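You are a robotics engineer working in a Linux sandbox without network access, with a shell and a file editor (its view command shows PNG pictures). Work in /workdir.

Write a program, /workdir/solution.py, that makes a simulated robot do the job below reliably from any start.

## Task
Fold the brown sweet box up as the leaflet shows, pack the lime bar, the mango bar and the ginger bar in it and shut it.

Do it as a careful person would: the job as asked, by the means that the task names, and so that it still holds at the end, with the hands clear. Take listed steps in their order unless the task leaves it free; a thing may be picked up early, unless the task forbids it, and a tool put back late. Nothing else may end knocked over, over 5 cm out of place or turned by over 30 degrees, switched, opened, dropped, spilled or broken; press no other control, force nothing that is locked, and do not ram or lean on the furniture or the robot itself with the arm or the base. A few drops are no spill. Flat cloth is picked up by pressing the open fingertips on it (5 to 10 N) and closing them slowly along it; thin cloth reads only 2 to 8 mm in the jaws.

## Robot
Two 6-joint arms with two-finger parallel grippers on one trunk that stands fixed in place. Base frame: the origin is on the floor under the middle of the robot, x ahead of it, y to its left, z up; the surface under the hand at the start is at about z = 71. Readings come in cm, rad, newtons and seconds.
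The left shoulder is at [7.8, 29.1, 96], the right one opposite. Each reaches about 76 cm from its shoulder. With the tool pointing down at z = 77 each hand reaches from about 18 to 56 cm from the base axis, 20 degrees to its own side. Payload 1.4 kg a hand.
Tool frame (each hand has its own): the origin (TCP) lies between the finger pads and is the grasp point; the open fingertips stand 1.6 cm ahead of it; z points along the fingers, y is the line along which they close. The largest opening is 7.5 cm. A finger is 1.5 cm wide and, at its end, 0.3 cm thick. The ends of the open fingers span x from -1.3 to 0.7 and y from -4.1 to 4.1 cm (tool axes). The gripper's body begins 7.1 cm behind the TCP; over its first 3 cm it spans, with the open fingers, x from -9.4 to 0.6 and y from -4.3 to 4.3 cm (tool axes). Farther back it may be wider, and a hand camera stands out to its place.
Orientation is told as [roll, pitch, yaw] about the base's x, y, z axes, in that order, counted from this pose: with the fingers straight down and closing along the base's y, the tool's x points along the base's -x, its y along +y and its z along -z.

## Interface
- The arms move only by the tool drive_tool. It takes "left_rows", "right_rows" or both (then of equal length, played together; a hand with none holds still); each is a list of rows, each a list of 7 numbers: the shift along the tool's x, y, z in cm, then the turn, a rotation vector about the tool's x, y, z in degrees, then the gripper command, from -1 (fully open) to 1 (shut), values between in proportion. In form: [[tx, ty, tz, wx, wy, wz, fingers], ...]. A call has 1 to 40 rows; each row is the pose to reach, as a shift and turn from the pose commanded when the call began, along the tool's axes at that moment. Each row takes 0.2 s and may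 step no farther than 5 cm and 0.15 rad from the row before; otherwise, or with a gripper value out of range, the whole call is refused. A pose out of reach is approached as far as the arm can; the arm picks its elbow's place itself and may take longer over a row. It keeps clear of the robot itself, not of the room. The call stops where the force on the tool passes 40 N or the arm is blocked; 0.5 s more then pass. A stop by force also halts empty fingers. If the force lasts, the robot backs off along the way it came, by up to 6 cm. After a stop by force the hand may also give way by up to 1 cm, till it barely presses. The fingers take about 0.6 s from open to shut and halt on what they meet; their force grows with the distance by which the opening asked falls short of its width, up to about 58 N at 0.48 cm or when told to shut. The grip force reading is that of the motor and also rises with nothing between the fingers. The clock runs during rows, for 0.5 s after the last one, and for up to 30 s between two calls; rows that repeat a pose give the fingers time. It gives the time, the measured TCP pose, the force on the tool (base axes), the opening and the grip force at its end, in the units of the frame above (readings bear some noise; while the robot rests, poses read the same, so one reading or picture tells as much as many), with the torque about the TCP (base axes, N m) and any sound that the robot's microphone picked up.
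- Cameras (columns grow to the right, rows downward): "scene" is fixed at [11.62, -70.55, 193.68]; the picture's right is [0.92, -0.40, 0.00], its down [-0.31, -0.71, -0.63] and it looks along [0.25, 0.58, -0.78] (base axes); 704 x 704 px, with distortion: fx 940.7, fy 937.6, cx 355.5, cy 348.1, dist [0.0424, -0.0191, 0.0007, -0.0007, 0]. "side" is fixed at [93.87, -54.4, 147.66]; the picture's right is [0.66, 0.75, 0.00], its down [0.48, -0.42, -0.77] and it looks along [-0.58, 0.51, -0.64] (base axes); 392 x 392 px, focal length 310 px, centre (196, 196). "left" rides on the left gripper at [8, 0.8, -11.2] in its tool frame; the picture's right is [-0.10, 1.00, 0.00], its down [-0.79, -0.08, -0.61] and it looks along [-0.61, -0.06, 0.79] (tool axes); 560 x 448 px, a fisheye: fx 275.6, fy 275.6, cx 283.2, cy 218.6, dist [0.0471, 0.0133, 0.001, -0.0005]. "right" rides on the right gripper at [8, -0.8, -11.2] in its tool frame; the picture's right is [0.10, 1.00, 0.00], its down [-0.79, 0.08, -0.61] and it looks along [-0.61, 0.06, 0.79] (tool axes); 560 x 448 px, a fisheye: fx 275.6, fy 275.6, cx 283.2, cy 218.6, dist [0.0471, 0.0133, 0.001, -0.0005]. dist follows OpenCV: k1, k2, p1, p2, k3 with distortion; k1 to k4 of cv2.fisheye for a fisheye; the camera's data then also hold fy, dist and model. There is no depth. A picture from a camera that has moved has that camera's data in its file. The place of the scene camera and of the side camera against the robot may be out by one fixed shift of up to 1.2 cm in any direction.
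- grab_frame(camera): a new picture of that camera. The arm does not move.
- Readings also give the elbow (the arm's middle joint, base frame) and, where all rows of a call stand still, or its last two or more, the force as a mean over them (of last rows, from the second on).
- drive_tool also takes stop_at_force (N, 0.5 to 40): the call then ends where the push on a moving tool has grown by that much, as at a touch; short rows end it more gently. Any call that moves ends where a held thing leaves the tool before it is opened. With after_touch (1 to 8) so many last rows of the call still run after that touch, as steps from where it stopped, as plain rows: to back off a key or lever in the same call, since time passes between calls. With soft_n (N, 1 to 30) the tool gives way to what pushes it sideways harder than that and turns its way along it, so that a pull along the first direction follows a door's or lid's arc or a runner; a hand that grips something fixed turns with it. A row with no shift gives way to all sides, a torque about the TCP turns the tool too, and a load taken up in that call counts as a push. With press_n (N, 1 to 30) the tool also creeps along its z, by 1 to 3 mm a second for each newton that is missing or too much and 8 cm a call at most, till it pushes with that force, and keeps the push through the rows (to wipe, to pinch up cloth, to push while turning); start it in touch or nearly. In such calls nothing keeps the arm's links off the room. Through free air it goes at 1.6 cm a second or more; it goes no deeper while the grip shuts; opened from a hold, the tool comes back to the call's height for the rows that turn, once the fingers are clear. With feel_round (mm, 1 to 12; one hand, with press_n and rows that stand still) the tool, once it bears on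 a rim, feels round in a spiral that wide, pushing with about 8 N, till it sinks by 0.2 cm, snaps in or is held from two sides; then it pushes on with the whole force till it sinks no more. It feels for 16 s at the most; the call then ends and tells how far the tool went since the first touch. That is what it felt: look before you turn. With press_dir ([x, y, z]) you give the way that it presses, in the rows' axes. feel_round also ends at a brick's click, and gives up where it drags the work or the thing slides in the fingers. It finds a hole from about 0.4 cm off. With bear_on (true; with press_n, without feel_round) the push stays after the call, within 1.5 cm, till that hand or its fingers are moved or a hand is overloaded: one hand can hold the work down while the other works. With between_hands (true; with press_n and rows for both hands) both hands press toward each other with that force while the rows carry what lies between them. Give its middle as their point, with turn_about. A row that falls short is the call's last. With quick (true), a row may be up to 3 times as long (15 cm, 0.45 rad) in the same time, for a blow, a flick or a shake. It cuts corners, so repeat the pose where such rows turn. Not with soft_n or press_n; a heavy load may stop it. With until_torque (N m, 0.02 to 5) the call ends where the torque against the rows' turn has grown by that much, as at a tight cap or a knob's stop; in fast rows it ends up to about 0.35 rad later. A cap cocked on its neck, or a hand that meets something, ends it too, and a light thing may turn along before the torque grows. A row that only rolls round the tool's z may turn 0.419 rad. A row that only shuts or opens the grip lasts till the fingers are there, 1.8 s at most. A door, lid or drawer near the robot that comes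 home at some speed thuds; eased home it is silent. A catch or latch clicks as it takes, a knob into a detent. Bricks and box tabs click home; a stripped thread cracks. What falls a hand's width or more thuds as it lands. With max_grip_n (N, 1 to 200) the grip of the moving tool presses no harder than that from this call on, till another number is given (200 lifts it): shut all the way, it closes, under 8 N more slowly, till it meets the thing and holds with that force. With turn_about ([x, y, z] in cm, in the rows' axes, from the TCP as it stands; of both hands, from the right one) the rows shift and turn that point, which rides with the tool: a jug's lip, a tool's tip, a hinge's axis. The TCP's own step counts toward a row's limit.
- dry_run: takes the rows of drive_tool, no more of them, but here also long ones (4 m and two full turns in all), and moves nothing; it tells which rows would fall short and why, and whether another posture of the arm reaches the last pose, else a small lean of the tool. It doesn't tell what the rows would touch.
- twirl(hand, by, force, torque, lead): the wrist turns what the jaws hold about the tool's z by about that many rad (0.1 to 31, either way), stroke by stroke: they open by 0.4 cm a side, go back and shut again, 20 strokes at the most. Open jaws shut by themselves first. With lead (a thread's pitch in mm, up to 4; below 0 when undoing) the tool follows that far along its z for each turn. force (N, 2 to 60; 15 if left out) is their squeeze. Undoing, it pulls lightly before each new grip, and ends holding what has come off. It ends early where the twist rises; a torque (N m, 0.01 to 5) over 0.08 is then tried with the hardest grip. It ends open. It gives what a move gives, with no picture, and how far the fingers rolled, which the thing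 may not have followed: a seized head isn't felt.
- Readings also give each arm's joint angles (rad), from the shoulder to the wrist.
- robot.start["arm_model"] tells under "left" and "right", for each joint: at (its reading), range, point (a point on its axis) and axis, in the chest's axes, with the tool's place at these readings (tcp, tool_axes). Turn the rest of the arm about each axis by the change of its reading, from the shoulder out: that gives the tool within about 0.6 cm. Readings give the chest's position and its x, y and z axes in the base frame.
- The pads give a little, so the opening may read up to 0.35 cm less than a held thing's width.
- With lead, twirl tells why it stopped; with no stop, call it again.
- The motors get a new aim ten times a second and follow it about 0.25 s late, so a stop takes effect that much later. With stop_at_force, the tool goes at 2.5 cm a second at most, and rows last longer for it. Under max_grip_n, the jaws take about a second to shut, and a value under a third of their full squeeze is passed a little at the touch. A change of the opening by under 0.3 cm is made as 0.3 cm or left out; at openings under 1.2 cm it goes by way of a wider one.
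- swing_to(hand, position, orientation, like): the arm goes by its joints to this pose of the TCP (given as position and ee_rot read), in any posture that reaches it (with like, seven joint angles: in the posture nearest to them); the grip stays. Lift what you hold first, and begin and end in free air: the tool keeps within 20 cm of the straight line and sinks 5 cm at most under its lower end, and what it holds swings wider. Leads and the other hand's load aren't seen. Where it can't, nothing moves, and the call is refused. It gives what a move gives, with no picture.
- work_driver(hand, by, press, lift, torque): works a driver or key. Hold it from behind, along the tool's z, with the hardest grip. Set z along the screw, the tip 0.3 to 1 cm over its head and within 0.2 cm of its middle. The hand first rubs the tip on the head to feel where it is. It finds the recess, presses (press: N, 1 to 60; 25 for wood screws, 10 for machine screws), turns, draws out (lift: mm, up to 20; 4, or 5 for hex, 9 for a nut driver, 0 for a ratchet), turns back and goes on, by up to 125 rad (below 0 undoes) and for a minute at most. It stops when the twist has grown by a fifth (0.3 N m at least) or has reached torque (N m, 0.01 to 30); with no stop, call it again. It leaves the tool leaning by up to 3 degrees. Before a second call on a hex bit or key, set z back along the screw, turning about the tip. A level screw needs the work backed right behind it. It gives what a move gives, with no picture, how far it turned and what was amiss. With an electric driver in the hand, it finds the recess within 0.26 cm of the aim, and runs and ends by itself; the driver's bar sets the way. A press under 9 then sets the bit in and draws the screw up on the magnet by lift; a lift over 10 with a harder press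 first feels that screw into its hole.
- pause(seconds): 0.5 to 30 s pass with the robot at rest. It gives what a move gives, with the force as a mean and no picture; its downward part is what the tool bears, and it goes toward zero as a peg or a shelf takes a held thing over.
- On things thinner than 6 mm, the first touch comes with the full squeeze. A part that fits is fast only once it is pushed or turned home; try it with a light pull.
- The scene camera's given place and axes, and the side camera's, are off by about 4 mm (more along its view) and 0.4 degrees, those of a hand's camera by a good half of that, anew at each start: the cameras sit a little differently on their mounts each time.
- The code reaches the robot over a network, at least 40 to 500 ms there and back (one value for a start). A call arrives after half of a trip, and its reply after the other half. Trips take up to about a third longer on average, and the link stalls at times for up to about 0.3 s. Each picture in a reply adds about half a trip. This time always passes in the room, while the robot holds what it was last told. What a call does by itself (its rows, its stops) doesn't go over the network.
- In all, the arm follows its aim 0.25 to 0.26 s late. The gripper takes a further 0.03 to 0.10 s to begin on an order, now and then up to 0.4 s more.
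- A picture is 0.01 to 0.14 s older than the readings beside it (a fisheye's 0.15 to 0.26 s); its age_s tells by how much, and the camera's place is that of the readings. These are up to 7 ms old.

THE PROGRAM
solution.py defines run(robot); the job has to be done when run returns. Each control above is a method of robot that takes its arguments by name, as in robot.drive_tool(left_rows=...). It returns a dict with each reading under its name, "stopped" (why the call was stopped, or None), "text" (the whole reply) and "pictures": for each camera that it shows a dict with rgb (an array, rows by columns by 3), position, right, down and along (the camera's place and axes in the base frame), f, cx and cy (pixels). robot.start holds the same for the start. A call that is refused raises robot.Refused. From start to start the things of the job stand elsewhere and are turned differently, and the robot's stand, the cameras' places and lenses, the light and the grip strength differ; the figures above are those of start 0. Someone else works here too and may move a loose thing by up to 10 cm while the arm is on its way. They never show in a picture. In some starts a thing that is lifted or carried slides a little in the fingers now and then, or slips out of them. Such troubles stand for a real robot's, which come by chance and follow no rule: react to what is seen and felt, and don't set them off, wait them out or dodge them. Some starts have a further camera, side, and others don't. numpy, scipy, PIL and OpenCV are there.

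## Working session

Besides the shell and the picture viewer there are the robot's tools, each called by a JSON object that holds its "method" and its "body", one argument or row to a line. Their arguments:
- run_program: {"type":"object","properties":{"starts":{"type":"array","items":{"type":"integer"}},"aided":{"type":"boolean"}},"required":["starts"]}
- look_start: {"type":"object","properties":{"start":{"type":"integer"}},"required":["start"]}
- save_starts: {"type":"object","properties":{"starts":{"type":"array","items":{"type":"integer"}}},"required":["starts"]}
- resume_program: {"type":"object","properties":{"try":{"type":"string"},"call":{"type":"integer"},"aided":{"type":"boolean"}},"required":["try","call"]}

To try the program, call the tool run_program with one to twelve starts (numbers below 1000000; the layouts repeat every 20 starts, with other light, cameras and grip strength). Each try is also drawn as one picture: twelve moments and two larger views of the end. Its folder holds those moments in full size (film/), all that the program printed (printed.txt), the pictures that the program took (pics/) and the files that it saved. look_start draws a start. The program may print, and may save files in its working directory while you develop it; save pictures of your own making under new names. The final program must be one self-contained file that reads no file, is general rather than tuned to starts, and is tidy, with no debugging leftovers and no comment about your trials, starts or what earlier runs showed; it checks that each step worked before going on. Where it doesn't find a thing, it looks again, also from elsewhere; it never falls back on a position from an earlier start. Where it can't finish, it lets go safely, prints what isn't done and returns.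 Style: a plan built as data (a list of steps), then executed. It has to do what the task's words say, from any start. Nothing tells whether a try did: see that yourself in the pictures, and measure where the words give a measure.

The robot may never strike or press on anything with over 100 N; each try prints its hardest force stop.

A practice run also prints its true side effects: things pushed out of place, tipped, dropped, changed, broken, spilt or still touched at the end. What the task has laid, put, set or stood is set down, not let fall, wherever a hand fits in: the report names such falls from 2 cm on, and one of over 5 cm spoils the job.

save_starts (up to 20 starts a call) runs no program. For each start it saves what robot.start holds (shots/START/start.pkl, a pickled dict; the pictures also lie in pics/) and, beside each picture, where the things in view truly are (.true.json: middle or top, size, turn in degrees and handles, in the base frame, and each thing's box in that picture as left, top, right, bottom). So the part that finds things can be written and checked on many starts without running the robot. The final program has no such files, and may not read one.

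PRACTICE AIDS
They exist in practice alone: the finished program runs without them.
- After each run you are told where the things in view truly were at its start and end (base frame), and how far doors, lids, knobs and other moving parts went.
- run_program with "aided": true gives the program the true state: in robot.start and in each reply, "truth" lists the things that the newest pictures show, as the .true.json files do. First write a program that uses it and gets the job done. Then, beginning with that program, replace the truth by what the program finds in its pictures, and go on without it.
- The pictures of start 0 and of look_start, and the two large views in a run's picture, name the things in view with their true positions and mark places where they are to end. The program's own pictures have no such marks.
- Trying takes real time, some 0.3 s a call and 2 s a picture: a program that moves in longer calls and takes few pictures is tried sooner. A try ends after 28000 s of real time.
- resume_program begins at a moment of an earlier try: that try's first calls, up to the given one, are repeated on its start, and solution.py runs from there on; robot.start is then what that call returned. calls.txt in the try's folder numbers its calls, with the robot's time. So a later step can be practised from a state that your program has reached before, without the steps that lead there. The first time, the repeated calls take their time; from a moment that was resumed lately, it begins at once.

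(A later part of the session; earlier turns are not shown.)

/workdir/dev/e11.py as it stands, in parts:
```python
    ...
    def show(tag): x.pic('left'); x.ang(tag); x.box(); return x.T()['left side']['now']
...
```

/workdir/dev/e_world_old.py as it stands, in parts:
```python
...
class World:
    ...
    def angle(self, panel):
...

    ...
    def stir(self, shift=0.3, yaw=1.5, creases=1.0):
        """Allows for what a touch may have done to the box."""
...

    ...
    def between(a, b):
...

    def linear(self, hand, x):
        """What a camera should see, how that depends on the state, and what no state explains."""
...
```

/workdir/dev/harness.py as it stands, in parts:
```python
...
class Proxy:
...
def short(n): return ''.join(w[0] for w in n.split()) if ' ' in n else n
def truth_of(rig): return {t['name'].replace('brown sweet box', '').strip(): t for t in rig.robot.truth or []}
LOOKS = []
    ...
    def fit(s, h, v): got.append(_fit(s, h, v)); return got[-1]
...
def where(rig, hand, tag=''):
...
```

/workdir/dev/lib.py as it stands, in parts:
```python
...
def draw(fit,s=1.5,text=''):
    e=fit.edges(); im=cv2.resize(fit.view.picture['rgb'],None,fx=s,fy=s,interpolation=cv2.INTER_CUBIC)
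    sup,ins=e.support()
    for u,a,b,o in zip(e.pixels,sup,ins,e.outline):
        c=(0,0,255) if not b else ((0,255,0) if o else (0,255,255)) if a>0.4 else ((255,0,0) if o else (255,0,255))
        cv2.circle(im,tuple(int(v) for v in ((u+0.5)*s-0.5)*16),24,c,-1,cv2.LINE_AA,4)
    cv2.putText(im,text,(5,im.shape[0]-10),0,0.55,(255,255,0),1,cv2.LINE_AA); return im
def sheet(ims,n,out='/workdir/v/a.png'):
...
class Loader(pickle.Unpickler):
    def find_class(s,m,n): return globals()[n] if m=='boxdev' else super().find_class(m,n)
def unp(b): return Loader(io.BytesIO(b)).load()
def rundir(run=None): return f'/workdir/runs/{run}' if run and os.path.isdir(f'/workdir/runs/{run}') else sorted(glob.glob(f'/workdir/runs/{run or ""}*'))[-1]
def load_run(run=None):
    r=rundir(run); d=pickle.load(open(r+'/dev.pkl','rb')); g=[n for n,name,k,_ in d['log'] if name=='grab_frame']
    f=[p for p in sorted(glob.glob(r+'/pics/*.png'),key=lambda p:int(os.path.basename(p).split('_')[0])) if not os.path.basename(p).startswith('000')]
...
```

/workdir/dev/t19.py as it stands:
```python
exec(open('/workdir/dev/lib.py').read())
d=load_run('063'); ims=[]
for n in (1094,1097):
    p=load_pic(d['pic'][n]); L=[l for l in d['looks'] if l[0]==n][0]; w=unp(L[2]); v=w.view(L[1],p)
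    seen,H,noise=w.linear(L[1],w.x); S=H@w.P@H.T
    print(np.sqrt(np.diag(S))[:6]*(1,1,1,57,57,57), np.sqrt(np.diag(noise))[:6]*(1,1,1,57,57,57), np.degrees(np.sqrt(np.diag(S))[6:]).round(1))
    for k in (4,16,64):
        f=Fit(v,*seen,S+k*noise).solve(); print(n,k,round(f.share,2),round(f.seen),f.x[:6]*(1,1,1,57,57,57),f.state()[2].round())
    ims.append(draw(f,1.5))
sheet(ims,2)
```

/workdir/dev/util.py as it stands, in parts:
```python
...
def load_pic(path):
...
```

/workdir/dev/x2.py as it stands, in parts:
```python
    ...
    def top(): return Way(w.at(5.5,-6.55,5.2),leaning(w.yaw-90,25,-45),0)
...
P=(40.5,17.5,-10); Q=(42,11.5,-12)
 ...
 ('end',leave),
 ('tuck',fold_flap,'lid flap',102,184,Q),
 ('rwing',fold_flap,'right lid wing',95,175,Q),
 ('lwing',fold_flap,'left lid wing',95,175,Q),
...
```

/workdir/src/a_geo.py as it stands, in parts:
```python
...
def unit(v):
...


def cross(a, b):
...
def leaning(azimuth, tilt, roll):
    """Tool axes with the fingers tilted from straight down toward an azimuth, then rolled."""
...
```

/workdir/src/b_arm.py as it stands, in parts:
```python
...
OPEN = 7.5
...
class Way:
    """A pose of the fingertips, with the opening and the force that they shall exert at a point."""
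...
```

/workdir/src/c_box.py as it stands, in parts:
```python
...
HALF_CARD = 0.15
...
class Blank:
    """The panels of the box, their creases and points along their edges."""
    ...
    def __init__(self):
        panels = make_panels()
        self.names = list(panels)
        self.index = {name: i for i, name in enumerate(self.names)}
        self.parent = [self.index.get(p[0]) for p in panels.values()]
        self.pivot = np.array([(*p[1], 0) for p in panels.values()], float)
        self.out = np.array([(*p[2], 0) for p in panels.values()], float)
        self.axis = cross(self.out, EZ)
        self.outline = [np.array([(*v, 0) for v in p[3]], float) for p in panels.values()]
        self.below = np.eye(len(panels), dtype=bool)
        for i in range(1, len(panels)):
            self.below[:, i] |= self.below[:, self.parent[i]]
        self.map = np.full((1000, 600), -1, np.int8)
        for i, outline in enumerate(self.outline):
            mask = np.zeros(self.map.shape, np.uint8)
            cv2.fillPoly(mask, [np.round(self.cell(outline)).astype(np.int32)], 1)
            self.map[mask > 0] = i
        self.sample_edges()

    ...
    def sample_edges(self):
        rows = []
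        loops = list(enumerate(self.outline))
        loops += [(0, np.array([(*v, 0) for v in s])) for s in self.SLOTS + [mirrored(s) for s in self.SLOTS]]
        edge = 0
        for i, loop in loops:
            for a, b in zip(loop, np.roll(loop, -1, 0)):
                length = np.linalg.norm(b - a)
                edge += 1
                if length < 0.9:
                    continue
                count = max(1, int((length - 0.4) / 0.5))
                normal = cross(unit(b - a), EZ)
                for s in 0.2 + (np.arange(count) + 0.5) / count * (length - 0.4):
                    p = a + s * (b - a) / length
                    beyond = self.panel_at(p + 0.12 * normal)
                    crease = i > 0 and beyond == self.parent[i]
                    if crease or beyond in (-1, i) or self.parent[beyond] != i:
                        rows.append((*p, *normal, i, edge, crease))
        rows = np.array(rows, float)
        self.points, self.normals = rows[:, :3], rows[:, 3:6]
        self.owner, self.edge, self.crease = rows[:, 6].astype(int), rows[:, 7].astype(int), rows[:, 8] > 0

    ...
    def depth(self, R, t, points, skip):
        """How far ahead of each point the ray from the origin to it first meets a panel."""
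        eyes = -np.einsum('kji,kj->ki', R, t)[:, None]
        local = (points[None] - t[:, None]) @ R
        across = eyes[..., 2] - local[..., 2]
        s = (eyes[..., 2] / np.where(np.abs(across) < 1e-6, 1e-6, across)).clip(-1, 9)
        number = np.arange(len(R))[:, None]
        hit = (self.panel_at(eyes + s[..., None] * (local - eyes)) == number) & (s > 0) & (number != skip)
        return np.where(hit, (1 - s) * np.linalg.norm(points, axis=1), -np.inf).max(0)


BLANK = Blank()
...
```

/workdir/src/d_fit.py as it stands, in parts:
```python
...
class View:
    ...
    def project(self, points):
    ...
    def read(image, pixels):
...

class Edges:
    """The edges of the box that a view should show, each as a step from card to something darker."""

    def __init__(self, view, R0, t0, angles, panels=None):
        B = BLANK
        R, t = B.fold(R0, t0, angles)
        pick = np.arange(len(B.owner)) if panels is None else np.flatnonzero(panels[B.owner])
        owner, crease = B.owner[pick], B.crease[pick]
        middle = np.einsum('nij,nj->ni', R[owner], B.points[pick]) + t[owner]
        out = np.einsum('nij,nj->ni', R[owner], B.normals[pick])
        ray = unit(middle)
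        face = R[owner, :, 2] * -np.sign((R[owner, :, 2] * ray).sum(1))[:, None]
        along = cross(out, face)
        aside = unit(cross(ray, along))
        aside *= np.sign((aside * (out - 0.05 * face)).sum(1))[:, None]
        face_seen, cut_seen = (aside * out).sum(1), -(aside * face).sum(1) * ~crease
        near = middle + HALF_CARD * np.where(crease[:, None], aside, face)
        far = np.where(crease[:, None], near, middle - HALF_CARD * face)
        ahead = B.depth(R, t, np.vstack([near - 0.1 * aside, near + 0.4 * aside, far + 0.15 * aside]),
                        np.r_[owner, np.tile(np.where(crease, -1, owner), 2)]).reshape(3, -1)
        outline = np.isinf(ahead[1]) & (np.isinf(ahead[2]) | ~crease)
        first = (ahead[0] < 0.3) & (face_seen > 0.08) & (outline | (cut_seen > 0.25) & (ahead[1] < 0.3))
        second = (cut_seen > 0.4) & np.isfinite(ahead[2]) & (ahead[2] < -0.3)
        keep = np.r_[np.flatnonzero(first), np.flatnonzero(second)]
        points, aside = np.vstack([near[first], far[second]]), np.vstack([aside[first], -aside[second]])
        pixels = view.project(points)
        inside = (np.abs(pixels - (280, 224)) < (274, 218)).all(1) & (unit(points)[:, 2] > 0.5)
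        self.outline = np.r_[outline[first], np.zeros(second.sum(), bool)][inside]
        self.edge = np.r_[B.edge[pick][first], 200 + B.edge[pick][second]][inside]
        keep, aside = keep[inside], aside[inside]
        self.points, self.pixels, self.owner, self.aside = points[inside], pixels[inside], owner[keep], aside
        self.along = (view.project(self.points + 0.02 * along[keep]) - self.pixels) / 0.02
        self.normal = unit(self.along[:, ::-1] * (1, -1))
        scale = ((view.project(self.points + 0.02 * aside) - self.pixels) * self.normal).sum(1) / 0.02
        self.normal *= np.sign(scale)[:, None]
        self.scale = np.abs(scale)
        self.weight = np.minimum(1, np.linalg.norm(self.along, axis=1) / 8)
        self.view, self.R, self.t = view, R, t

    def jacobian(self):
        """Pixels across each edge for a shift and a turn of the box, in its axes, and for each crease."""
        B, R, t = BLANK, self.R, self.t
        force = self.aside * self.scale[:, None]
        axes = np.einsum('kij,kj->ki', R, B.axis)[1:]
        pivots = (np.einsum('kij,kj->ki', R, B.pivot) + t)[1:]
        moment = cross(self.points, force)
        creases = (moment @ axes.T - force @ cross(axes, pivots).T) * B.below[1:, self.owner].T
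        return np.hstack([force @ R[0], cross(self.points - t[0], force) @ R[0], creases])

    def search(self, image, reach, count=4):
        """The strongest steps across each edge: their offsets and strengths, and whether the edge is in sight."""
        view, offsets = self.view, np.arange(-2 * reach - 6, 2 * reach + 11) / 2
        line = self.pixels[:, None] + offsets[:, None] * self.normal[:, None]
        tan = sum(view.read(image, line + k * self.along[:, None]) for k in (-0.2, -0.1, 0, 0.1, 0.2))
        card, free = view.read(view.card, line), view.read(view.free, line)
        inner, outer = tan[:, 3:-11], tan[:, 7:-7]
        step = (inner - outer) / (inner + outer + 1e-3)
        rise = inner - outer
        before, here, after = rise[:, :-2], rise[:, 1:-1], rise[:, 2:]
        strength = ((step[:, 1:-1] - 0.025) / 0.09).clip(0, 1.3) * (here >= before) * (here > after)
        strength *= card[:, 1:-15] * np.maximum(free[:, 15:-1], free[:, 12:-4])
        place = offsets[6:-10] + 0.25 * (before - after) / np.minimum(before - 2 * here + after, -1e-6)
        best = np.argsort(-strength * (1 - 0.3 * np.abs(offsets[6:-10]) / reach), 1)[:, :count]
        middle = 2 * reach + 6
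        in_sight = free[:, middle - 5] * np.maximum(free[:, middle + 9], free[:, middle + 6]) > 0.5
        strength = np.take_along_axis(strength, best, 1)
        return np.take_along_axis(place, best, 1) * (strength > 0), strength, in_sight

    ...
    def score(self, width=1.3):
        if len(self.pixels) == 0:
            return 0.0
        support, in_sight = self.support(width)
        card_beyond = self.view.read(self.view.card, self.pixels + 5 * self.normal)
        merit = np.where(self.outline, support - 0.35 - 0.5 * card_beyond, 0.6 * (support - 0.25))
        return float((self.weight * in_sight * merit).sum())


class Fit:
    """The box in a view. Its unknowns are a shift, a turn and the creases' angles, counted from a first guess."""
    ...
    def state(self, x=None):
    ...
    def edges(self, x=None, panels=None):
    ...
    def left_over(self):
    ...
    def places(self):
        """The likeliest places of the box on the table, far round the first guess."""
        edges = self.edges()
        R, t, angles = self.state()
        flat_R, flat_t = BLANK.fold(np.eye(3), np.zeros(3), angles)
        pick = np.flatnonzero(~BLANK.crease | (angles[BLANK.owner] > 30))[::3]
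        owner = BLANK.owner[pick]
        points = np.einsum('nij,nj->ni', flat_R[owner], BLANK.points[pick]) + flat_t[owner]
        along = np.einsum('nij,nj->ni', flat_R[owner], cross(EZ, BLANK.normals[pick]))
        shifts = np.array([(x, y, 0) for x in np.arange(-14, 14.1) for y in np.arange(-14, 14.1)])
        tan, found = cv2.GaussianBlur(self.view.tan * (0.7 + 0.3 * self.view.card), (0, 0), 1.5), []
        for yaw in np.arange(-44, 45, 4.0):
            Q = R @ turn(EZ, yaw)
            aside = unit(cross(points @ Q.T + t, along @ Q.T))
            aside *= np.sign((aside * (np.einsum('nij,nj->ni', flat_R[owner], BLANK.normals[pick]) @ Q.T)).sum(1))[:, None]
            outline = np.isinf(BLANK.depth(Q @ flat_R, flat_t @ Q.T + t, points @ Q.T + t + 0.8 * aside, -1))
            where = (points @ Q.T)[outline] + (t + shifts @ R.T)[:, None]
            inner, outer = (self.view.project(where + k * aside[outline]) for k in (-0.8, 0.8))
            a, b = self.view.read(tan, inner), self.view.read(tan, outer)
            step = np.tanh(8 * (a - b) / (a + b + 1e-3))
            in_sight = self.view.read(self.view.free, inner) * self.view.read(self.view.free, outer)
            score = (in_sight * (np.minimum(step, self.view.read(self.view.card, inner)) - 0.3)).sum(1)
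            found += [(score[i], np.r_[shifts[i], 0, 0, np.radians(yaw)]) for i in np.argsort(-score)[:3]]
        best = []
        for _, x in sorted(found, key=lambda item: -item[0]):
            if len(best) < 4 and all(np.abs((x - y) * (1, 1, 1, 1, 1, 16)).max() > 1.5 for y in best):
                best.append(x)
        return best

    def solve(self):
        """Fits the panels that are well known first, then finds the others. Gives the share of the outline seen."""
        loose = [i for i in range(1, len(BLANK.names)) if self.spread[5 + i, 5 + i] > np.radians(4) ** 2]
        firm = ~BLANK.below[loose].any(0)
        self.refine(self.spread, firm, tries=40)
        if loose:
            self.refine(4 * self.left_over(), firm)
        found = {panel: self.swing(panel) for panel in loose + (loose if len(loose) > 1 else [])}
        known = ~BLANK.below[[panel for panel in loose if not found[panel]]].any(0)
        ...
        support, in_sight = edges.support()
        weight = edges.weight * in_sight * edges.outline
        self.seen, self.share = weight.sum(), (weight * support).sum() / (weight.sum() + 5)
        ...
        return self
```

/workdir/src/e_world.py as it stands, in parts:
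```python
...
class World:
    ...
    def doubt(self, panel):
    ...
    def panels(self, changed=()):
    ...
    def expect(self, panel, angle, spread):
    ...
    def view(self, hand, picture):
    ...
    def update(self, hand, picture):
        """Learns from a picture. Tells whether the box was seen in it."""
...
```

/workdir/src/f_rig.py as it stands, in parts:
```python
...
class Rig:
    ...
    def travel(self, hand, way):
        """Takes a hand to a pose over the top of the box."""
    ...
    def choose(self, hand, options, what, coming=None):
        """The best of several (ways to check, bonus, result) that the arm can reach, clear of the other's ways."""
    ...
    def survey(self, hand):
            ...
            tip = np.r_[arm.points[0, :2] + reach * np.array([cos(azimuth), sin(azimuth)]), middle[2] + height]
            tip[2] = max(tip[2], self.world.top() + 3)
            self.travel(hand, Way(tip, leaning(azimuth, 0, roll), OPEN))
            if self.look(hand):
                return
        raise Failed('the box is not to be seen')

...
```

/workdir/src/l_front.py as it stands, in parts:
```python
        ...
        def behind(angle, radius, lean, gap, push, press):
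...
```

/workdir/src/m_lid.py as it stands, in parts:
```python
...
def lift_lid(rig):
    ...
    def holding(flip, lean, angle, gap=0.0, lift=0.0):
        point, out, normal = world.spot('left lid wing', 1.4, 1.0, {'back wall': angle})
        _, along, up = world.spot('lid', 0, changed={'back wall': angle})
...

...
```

```bash
cd /workdir; python3 - <<'EOF'
s=open('src/c_box.py').read()
s=s.replace('''        """How far ahead of each point the ray from the origin to it first meets a panel."""''','''        """How far ahead of each point the ray from the origin to it first meets a panel, and which."""''')
s=s.replace("""        return np.where(hit, (1 - s) * np.linalg.norm(points, axis=1), -np.inf).max(0)
""","""        ahead = np.where(hit, (1 - s) * np.linalg.norm(points, axis=1), -np.inf)
        return ahead.max(0), ahead.argmax(0)
""")
s=s.replace("self.parent = [self.index.get(p[0]) for p in panels.values()]","self.parent = np.array([self.index.get(p[0], -1) for p in panels.values()])")
s=s.replace("if crease or beyond in (-1, i) or self.parent[beyond] != i:","if crease or beyond in (-1, i) or self.parent[beyond] != i:")
open('src/c_box.py','w').write(s)
s=open('src/d_fit.py').read()
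a=s.index('class Edges:'); b=s.index("        self.along = (view.project(self.points + 0.02 * along[keep])")
s=s[:a]+'''class Edges:
    """The edges of the box that a view should show.

    Faces that look up are bright and upright ones mostly dark, which tells the sense of most steps across them.
    """

    def __init__(self, view, R0, t0, angles, panels=None):
        B = BLANK
        R, t = B.fold(R0, t0, angles)
        side = -np.sign(np.einsum('ki,ki->k', R[:, :, 2], t))
        faces = R[:, :, 2] * side[:, None]
        light = (faces @ R0[:, 2]).clip(0, 1)
        pick = np.arange(len(B.owner)) if panels is None else np.flatnonzero(panels[B.owner])
        owner, crease, parent = B.owner[pick], B.crease[pick], B.parent[B.owner[pick]]
        middle = np.einsum('nij,nj->ni', R[owner], B.points[pick]) + t[owner]
        out, face = np.einsum('nij,nj->ni', R[owner], B.normals[pick]), faces[owner]
        along = cross(out, face)
        aside = unit(cross(middle, along))
        aside *= np.sign((aside * (out - 0.05 * face)).sum(1))[:, None]
        face_seen, cut_seen = (aside * out).sum(1), -(aside * face).sum(1) * ~crease
        fold = crease & (side[parent] == side[owner])
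        corner = (face + faces[parent]) / (1 + (face * faces[parent]).sum(1)).clip(0.5)[:, None]
        near = middle + HALF_CARD * np.where(fold[:, None], corner, np.where(crease[:, None], aside, face))
        far = np.where(crease[:, None], near, middle - HALF_CARD * face)
        ahead, met = (part.reshape(3, -1) for part in B.depth(
            R, t, np.vstack([near - 0.1 * aside, near + 0.4 * aside, far + 0.15 * aside]), np.tile(owner, 3)))
        bright, cut, contrast = light[owner] > 0.45, cut_seen > 0.25, light[owner] - light[met[1]]
        alone = np.isinf(ahead[1]) & (np.isinf(ahead[2]) | ~crease)
        clear = (ahead[0] < 0.3) & (face_seen > 0.08) & ((ahead[1] < 0.3) | fold & (met[1] == parent))
        kinds = [(clear & alone & (bright | ~cut), near, 1, bright, 2),
                 (np.isinf(ahead[2]) & cut & ~bright, far, 1, 0, 2),
                 (clear & ~cut & np.isfinite(ahead[1]) & (np.abs(contrast) > 0.45), near, np.sign(contrast), 1, 1),
                 (clear & cut & ~(alone & bright), near, 1, bright, 0),
                 ((cut_seen > 0.4) & np.isfinite(ahead[2]) & (ahead[2] < -0.3), far, -1, light[met[2]] > 0.45, 0)]
        ones = np.ones(len(pick))
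        rows = np.vstack([np.column_stack([place, aside * (sense * ones)[:, None], np.arange(len(pick)), signed * ones, rank * ones,
                                           B.edge[pick] + 200 * k])[shown] for k, (shown, place, sense, signed, rank) in enumerate(kinds)])
        pixels = view.project(rows[:, :3])
        inside = (np.abs(pixels - (280, 224)) < (274, 218)).all(1) & (unit(rows[:, :3])[:, 2] > 0.5)
        self.points, self.aside, self.pixels = rows[inside, :3], rows[inside, 3:6], pixels[inside]
        keep, signed, rank, self.edge = rows[inside, 6:].astype(int).T
        self.owner, self.signed, self.outline, self.sure = owner[keep], signed > 0, rank == 2, rank > 0
'''+s[b:]
s=s.replace("scale = ((view.project(self.points + 0.02 * aside) - self.pixels)","scale = ((view.project(self.points + 0.02 * self.aside) - self.pixels)")
s=s.replace("""        step = (inner - outer) / (inner + outer + 1e-3)
        rise = inner - outer
""","""        rise = np.where(self.signed[:, None] | (image is not view.tan), inner - outer, np.abs(inner - outer))
        step = rise / (inner + outer + 1e-3)
""")
s=s.replace("merit = np.where(self.outline, support - 0.35 - 0.5 * card_beyond, 0.6 * (support - 0.25))","merit = np.where(self.sure, support - 0.35 - 0.5 * card_beyond * self.outline, 0.6 * (support - 0.25))")
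s=s.replace("points @ Q.T + t + 0.8 * aside, -1))","points @ Q.T + t + 0.8 * aside, -1)[0])")
s=s.replace("weight = edges.weight * in_sight * edges.outline","weight = edges.weight * in_sight * edges.sure")
open('src/d_fit.py','w').write(s)
s=open('dev/lib.py').read()
s=s.replace("zip(e.pixels,sup,ins,e.outline)","zip(e.pixels,sup,ins,e.sure)")
open('dev/lib.py','w').write(s)
EOF
sed -i 's/for k in (4,16,64):/for k in (64,16,4):/' dev/t19.py; python3 dev/t19.py
```

```text
[0.11 0.1  0.05 0.09 0.09 0.24] [0.06 0.06 0.06 0.17 0.17 0.17] [0.3 0.9 0.8 0.3 0.7 0.8 0.4 0.8 0.9 0.3 0.3 0.7 1.  0.6]
1094 64 0.75 233 [-0.01  0.16  0.04  1.05  0.28  0.41] [  0.  88.  91.  85.  91.  90.  80.  88.  75. 106.  -2.   1. 103.  98. 104.]
1094 16 0.72 245 [-0.02  0.16  0.07  0.56  0.38  0.4 ] [  0.  90.  90.  84.  90.  89.  81.  88.  76. 102.  -1.   1. 103.  98. 104.]
1094 4 0.72 244 [-0.03  0.16  0.05  0.45  0.3   0.38] [  0.  89.  90.  85.  90.  89.  81.  87.  77. 101.  -1.   0. 102.  98. 103.]
[0.12 0.12 0.05 0.14 0.12 0.24] [0.08 0.08 0.07 0.17 0.17 0.17] [0.3 0.9 0.8 0.3 0.7 0.8 0.4 0.8 0.9 0.3 0.3 0.7 1.  0.6]
1097 64 0.64 173 [0.09 0.04 0.02 0.7  1.1  0.89] [  0.  88.  89.  82.  92.  88.  76.  92.  77. 101.  -2.   2. 104.  99. 106.]
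1097 16 0.63 172 [0.   0.03 0.09 0.46 0.79 0.7 ] [  0.  89.  88.  82.  91.  88.  77.  91.  77. 101.  -1.   1. 103.  97. 106.]
1097 4 0.61 162 [ 0.09  0.45 -0.21 -0.31  0.17  0.55] [  0.  89.  90.  83.  89.  91.  80.  86.  77. 101.   0.   0. 102.  97. 104.]
```

View /workdir/v/a.png

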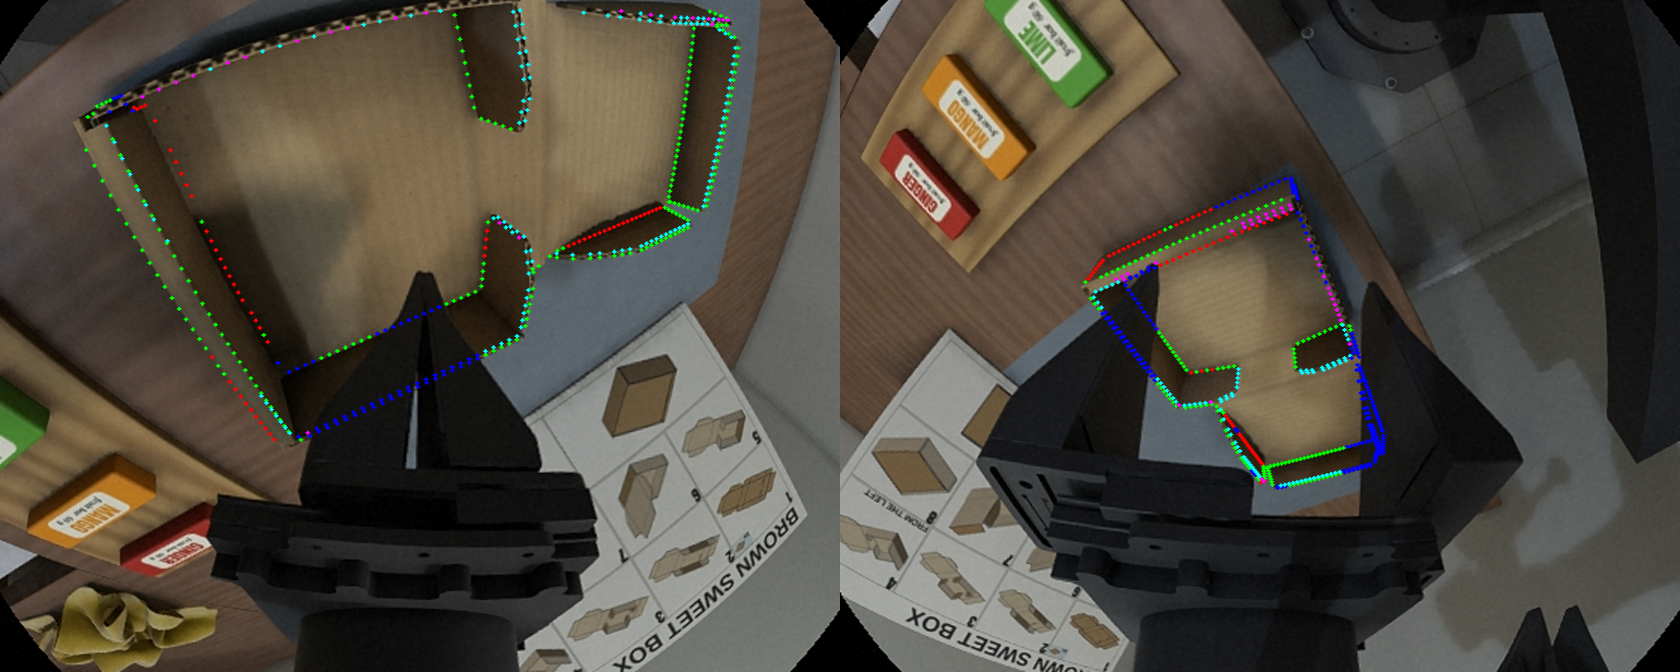

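```bash
cd /workdir; cat > dev/t20.py <<'EOF'
exec(open('/workdir/dev/lib.py').read())
from collections import defaultdict
res=defaultdict(list); known={}
for run in ('060','062','063'):
    d=load_run(run)
    for n,h,blob,T in d['looks']:
        T={t['name'].replace('brown sweet box','').strip():t for t in T or []}
        known.update({k:t['now'] for k,t in T.items() if 'now' in t})
        if n not in d['pic'] or run=='060' and n%2: continue
        w=unp(blob); p=load_pic(d['pic'][n]); v=w.view(h,p)
        for k in BLANK.names[1:]:
            if k in T or k in known and k not in ('lid flap','left lid wing','right lid wing'): w.expect(k,known[k],0.2)
            elif w.doubt(k)>3: break
        else:
            f,_=w.fit(h,v)
            if f.share<0.55: continue
            e=f.edges(); place,st,ins=e.search(v.tan,7,1)
            for k in np.unique(e.edge):
                m=(e.edge==k)&ins&(st[:,0]>0.9)&(e.scale>9)
                if m.sum()>5:
                    i=np.flatnonzero(BLANK.edge==k%200)[0]; sg=np.sign((e.aside[m]*(e.R[e.owner[m]]@BLANK.normals[i])).sum(1).mean())
                    res[k].append(sg*np.median(place[m,0]/e.scale[m]))
for k,v in sorted(res.items(),key=lambda kv:(kv[0]%200,kv[0])):
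    if len(v)>5 and abs(np.median(v))>0.04:
        i=np.flatnonzero(BLANK.edge==k%200); print(BLANK.names[BLANK.owner[i[0]]],'crease'*int(BLANK.crease[i[0]]),BLANK.points[i].mean(0)[:2],'kind',k//200,len(v),np.percentile(v,[25,50,75]))
EOF
time python3 dev/t20.py
```

```text
left side  [-12.88   0.  ] kind 4 7 [-0.26 -0.1  -0.08]
left back ear  [-12.7    8.58] kind 3 7 [0.09 0.18 0.23]
right side  [12.88  0.  ] kind 1 30 [-0.19 -0.19 -0.18]
right back ear  [12.7   8.58] kind 1 16 [-0.23 -0.23 -0.22]
back wall crease [-0.    7.15] kind 2 6 [0.08 0.1  0.11]
lid flap  [ 6.65 27.13] kind 3 11 [0.03 0.06 0.1 ]
lid flap  [ 0.  29.1] kind 3 38 [0.01 0.27 0.27]
right lid wing  [11.65 19.85] kind 1 15 [-0.23 -0.18 -0.14]
right lid wing  [ 9.67 23.75] kind 1 8 [-0.12 -0.05 -0.03]
right lid wing crease [ 7.7 18.5] kind 2 9 [0.28 0.4  0.53]
real	0m19.098s
user	0m18.989s
sys	0m0.248s
```

```bash
cd /workdir; cat > dev/t21.py <<'EOF'
exec(open('/workdir/dev/lib.py').read())
d=load_run('063'); p=load_pic(d['pic'][1094]); L=[l for l in d['looks'] if l[0]==1094][0]; w=unp(L[2]); v=w.view(L[1],p)
for k,a in (('front wall',89.5),('wall top',77.7),('inner wall',101.2),('left side',89.2),('right side',88.6),('lid flap',103.2),('right lid wing',103),('left lid wing',100),('lid',0),('back wall',0)): w.expect(k,a,0.2)
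f,_=w.fit('right',v); s=5
a=draw(f,s); b=cv2.resize((255*(p['rgb']/255)**0.6).astype(np.uint8),None,fx=s,fy=s,interpolation=cv2.INTER_CUBIC); m=(a.max(2)==255); b[m]=a[m]
sheet([b[90*s:210*s,330*s:490*s], b[60*s:180*s,40*s:200*s]],2)
EOF
python3 dev/t21.py
```

```text
(no output)
```

View /workdir/v/a.png

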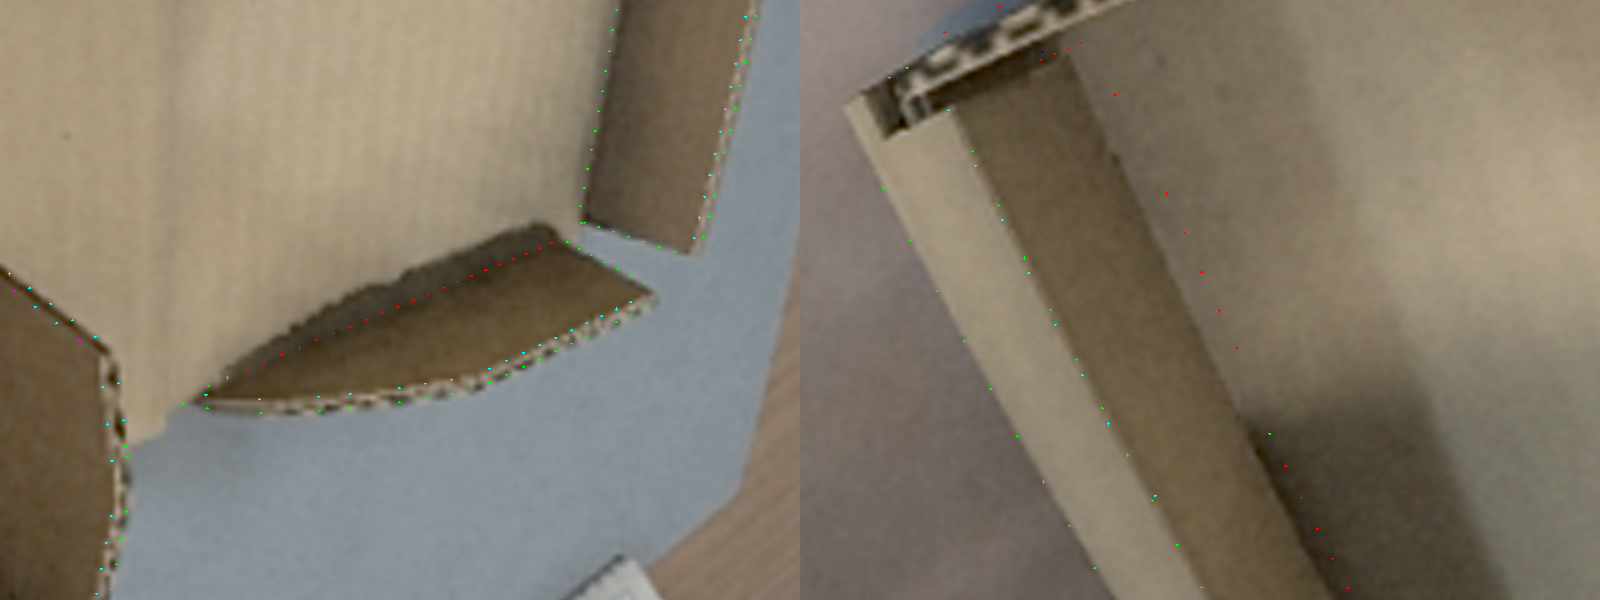

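```bash
cd /workdir; python3 - <<'EOF'
s=open('src/d_fit.py').read()
a=s.index("        bright, cut, contrast = light[owner] > 0.45"); b=s.index("        self.along = (view.project(self.points + 0.02 * along[keep])")
s=s[:a]+'''        own, rim, behind = light[owner], 0.75 * (out @ R0[:, 2]).clip(0, 1), np.where(np.isinf(ahead), 0.2, light[met])
        cut, alone = cut_seen > 0.25, np.isinf(ahead[1]) & (np.isinf(ahead[2]) | ~crease)
        first = (ahead[0] < 0.3) & (face_seen > 0.08) & ((ahead[1] < 0.3) | fold & (met[1] == parent))
        first &= cut | alone | (np.abs(own - behind[1]) > 0.45) & np.isfinite(ahead[1]) & (fold | (ahead[0] < 0))
        second = (cut_seen > 0.4) & (ahead[2] < -0.3) & (np.isfinite(ahead[2]) | (own < 0.45))
        points = np.vstack([near, far])
        pixels = view.project(points)
        shown = np.r_[first, second] & (np.abs(pixels - (280, 224)) < (274, 218)).all(1) & (unit(points)[:, 2] > 0.5)
        keep, step = np.flatnonzero(shown) % len(pick), np.r_[own - np.where(cut, rim, behind[1]), rim - behind[2]][shown]
        self.outline = np.r_[alone & ((own >= 0.45) | (cut_seen <= 0.4)), np.isinf(ahead[2])][shown]
        self.sure = self.outline | np.r_[~cut, np.zeros(len(pick), bool)][shown]
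        self.signed, self.edge = np.abs(step) > 0.25, np.r_[B.edge[pick], 200 + B.edge[pick]][shown]
        self.points, self.pixels, self.owner = points[shown], pixels[shown], owner[keep]
        self.aside = aside[keep] * np.where(self.outline | (step > -0.25), 1, -1)[:, None]
        self.signed &= ~self.outline | (step > 0)
'''+s[b:]
open('src/d_fit.py','w').write(s)
EOF
cat > dev/bench3.py <<'EOF'
"""bench3.py [old] RUNS: perturbed-prior recovery"""
exec(open('/workdir/dev/lib.py').read())
args=sys.argv[1:]
if args[0]=='old':
    args=args[1:]; _d=Blank.depth; Blank.depth=lambda *a:_d(*a)[0]; exec(open('dev/d_fit_old.py').read()); exec(open('dev/e_world_old.py').read())
rng=np.random.default_rng(1)
for run in args:
    d=load_run(run); S=[];D=[];E=[];U=0;t0=time.time(); L=[l for l in d['looks'] if l[0] in d['pic'] and l[3]]
    for n,h,blob,T in L[::max(1,len(L)//24)]:
        w=unp(blob); p=load_pic(d['pic'][n]); v=w.view(h,p); T={t['name'].replace('brown sweet box','').strip():t for t in T}
        for k in BLANK.names[1:]:
            if k in T and abs(T[k]['now']-w.angle(k))>5: w.expect(k,T[k]['now'],2)
        seen,H,noise=w.linear(h,w.x); f=Fit(v,*seen,H@w.P@H.T+4*noise).solve(); S.append(f.share)
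        C=[k for k in BLANK.names[1:] if k in T and T[k]['now']>5 and not ('front' in k or 'wall' in k) or k=='inner wall' and k in T and 5<T[k]['now']<90]
        w.stir(0.5,2); w.x[[0,1,3]]+=rng.normal(size=3)*(0.5,0.5,0.035); k=None
        if C: k=C[rng.integers(len(C))]; w.expect(k,T[k]['now']+rng.normal()*8,10)
        seen,H,noise=w.linear(h,w.x); g=Fit(v,*seen,H@w.P@H.T+4*noise).solve()
        b=w.between(f.state(),g.state()); D.append(np.linalg.norm(b[:6]*(1,1,1,8,8,8)))
        if k:
            i=BLANK.index[k]
            if g.left_over()[5+i,5+i]<np.radians(4)**2: E.append(g.state()[2][i]-T[k]['now'])
            else: U+=1
    E=np.array(E+[0]); D=np.array(D)
    print(f"{run:12} n {len(S)} share {np.percentile(S,[0,20,50])} drift {np.percentile(D,[50,80])} lost {(D>0.6).sum()} | unsettled {U} wrong {(abs(E)>6).sum()} bias {np.median(E):.1f} mad {np.median(abs(E)):.1f} t {time.time()-t0:.0f}")
EOF
R="035_start16 039 041_start1 041_start16 042 043 049 060 061 062"; python3 dev/bench3.py old $R > /tmp/o.txt & python3 dev/bench3.py $R > /tmp/n.txt; wait; cat /tmp/o.txt; echo; cat /tmp/n.txt
```

```text
Traceback (most recent call last):
  File "/workdir/dev/bench3.py", line 15, in <module>
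    w.stir(0.5,2); w.x[[0,1,3]]+=rng.normal(size=3)*(0.5,0.5,0.035); k=None
    ~~~~~~^^^^^^^
  File "<string>", line 82, in stir
AttributeError: 'World' object has no attribute 'locked'. Did you mean: 'lock'?
Traceback (most recent call last):
  File "/workdir/dev/bench3.py", line 15, in <module>
    w.stir(0.5,2); w.x[[0,1,3]]+=rng.normal(size=3)*(0.5,0.5,0.035); k=None
    ~~~~~~^^^^^^^
  File "/workdir/src/e_world.py", line 82, in stir
    folded = (np.abs(self.x[self.CREASES]) > 0.1) & ~self.locked
                                                     ^^^^^^^^^^^
AttributeError: 'World' object has no attribute 'locked'. Did you mean: 'lock'?
```

```bash
cd /workdir; python3 - <<'EOF'
s=open('dev/lib.py').read()
s=s.replace("def unp(b): return Loader(io.BytesIO(b)).load()","def unp(b):\n    w=Loader(io.BytesIO(b)).load()\n    if isinstance(w,World): w.__dict__.setdefault('locked',np.zeros(14,bool))\n    return w")
open('dev/lib.py','w').write(s)
EOF
export OMP_NUM_THREADS=1 OPENBLAS_NUM_THREADS=1; R="035_start16 039 041_start1 041_start16 042 043 049 060 061 062"; python3 dev/bench3.py old $R > /tmp/o.txt & python3 dev/bench3.py $R > /tmp/n.txt; wait; cat /tmp/o.txt; echo; cat /tmp/n.txt
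```

```text
035_start16  n 45 share [0.03 0.84 0.91] drift [0.02 0.14] lost 6 | unsettled 10 wrong 0 bias -1.0 mad 1.0 t 10
039          n 8 share [0.86 0.86 0.88] drift [0.01 0.02] lost 0 | unsettled 1 wrong 0 bias -1.1 mad 1.3 t 2
041_start1   n 29 share [0.2  0.88 0.91] drift [0.01 0.04] lost 0 | unsettled 7 wrong 0 bias -1.0 mad 1.0 t 10
041_start16  n 28 share [0.12 0.89 0.9 ] drift [0.01 0.03] lost 1 | unsettled 1 wrong 0 bias -0.4 mad 1.0 t 11
042          n 23 share [0.15 0.74 0.87] drift [0.03 0.07] lost 3 | unsettled 9 wrong 0 bias -0.4 mad 0.7 t 6
043          n 22 share [0.28 0.76 0.83] drift [0.03 0.07] lost 1 | unsettled 12 wrong 1 bias -0.2 mad 1.7 t 9
049          n 10 share [0.69 0.71 0.73] drift [0.03 0.12] lost 0 | unsettled 3 wrong 1 bias 0.0 mad 1.3 t 4
060          n 41 share [0.09 0.58 0.65] drift [0.03 0.13] lost 5 | unsettled 20 wrong 0 bias 0.1 mad 0.8 t 18
061          n 32 share [0.6  0.65 0.67] drift [0.02 0.04] lost 0 | unsettled 13 wrong 0 bias -0.3 mad 1.7 t 7
062          n 28 share [0.2  0.65 0.68] drift [0.02 0.05] lost 1 | unsettled 9 wrong 0 bias -0.1 mad 1.0 t 7

035_start16  n 45 share [0.01 0.65 0.87] drift [0.02 0.27] lost 8 | unsettled 14 wrong 0 bias -0.6 mad 2.0 t 11
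039          n 8 share [0.86 0.86 0.88] drift [0.01 0.02] lost 0 | unsettled 1 wrong 0 bias -1.1 mad 1.3 t 3
041_start1   n 29 share [0.2  0.86 0.91] drift [0.01 0.03] lost 0 | unsettled 6 wrong 1 bias -1.1 mad 1.2 t 12
041_start16  n 28 share [0.29 0.83 0.87] drift [0.01 0.02] lost 1 | unsettled 2 wrong 1 bias -0.3 mad 1.4 t 12
042          n 23 share [0.3  0.71 0.81] drift [0.01 0.15] lost 3 | unsettled 8 wrong 0 bias -0.5 mad 0.8 t 7
043          n 22 share [0.58 0.72 0.78] drift [0.02 0.07] lost 1 | unsettled 9 wrong 1 bias 0.3 mad 0.9 t 11
049          n 10 share [0.58 0.62 0.68] drift [0.03 0.08] lost 0 | unsettled 1 wrong 0 bias 0.4 mad 1.7 t 5
060          n 41 share [0.11 0.6  0.71] drift [0.03 0.14] lost 3 | unsettled 15 wrong 0 bias 0.6 mad 0.7 t 24
061          n 32 share [0.71 0.74 0.76] drift [0.02 0.05] lost 0 | unsettled 5 wrong 1 bias -0.1 mad 0.9 t 8
062          n 28 share [0.22 0.59 0.76] drift [0.02 0.11] lost 2 | unsettled 6 wrong 0 bias 0.1 mad 0.7 t 9
```

```bash
cd /workdir; cat > dev/t22.py <<'EOF'
exec(open('/workdir/dev/lib.py').read())
ims=[]
for run,k in (('035_start16',2),('049',2),('062',2)):
    d=load_run(run); got=[]
    for n,h,blob,T in [l for l in d['looks'] if l[0] in d['pic']][-40:]:
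        w=unp(blob); p=load_pic(d['pic'][n]); v=w.view(h,p); seen,H,noise=w.linear(h,w.x); f=Fit(v,*seen,H@w.P@H.T+4*noise).solve()
        if f.share>0.45: got.append((f.share,n,f))
    for s,n,f in sorted(got,key=lambda g:g[0])[:2*k:2]: ims.append(draw(f,1.1,f'{run} {n} {s:.2f}'))
sheet(ims,3)
EOF
python3 dev/t22.py
```

```text
(no output)
```

View /workdir/v/a.png

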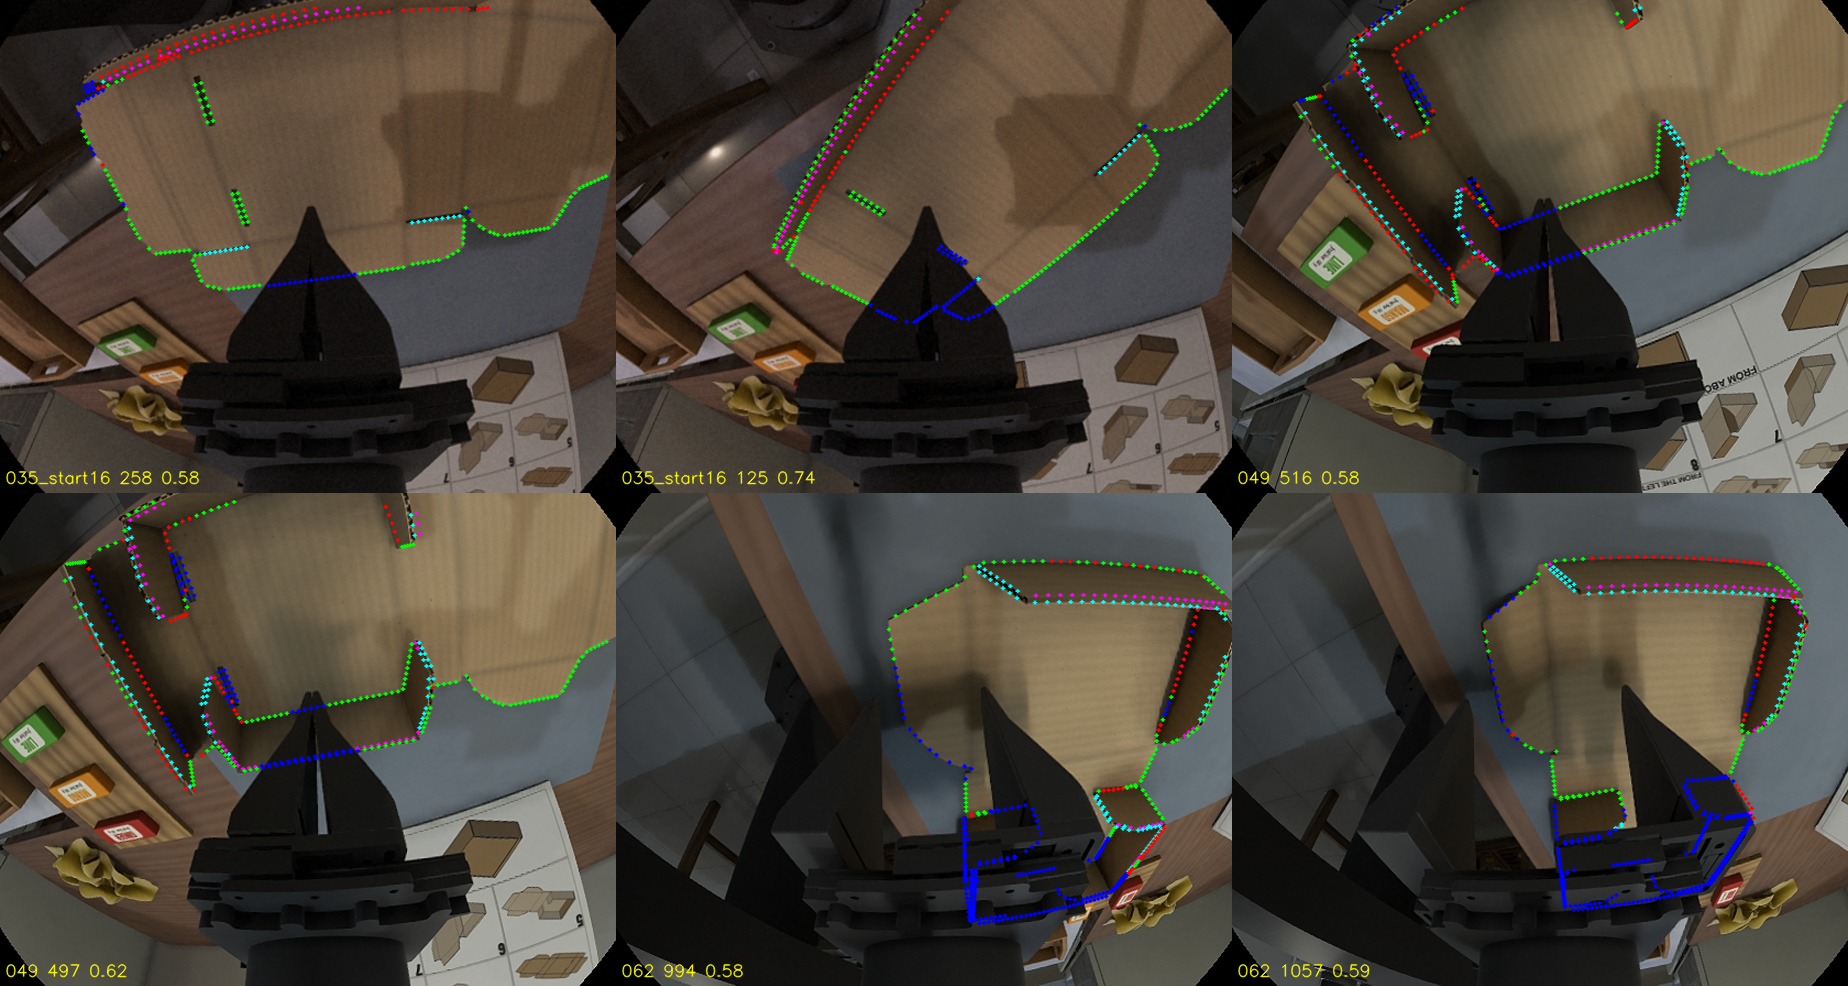

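```bash
cd /workdir; python3 - <<'EOF'
s=open('src/d_fit.py').read()
s=s.replace("weight = edges.weight * in_sight * edges.sure","weight = edges.weight * in_sight * np.where(edges.outline, 1, edges.sure * (0.25 + 0.5 * support))")
s=s.replace("merit = np.where(self.sure, support - 0.35 - 0.5 * card_beyond * self.outline, 0.6 * (support - 0.25))","merit = np.where(self.outline, support - 0.35 - 0.5 * card_beyond, 0.6 * (support - 0.25))")
open('src/d_fit.py','w').write(s)
s=open('src/f_rig.py').read()
s=s.replace("""            tip[2] = max(tip[2], self.world.top() + 3)
            self.travel(hand, Way(tip, leaning(azimuth, 0, roll), OPEN))
""","""            tip[2] = max(tip[2], self.world.top() + 3)
            views = [Way(tip, leaning(azimuth, tilt, roll), OPEN) for tilt in (0, 10, 20, 30)]
            self.travel(hand, self.choose(hand, [([way], -0.03 * k, way) for k, way in enumerate(views)], 'a view of the box'))
""")
open('src/f_rig.py','w').write(s)
EOF
export OMP_NUM_THREADS=1 OPENBLAS_NUM_THREADS=1; python3 dev/bench3.py 035_start16 041_start16 042 043 > /tmp/o.txt & python3 dev/bench3.py 049 060 061 062 063 > /tmp/n.txt; wait; cat /tmp/o.txt /tmp/n.txt; UNTIL=gor2 LIMIT=900 dev/mk.py dev/x2.py 062:fin
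```

```text
035_start16  n 45 share [0.02 0.69 0.87] drift [0.02 0.21] lost 8 | unsettled 11 wrong 0 bias -0.6 mad 2.2 t 12
041_start16  n 28 share [0.29 0.86 0.89] drift [0.01 0.02] lost 0 | unsettled 4 wrong 1 bias -0.2 mad 0.8 t 11
042          n 23 share [0.39 0.75 0.85] drift [0.01 0.32] lost 3 | unsettled 7 wrong 1 bias 0.0 mad 1.4 t 9
043          n 22 share [0.69 0.77 0.84] drift [0.01 0.06] lost 0 | unsettled 8 wrong 1 bias 0.0 mad 1.3 t 12
049          n 10 share [0.65 0.69 0.74] drift [0.04 0.1 ] lost 0 | unsettled 0 wrong 1 bias 0.4 mad 1.6 t 5
060          n 41 share [0.13 0.64 0.73] drift [0.03 0.16] lost 3 | unsettled 11 wrong 0 bias 0.4 mad 0.7 t 25
061          n 32 share [0.71 0.76 0.78] drift [0.02 0.06] lost 0 | unsettled 3 wrong 2 bias 0.2 mad 1.0 t 9
062          n 28 share [0.23 0.63 0.76] drift [0.04 0.24] lost 3 | unsettled 9 wrong 1 bias 0.6 mad 1.0 t 9
063          n 4 share [0.68 0.68 0.72] drift [0.07 0.27] lost 0 | unsettled 0 wrong 0 bias 0.6 mad 1.6 t 1
062_start1 1087 fin
```

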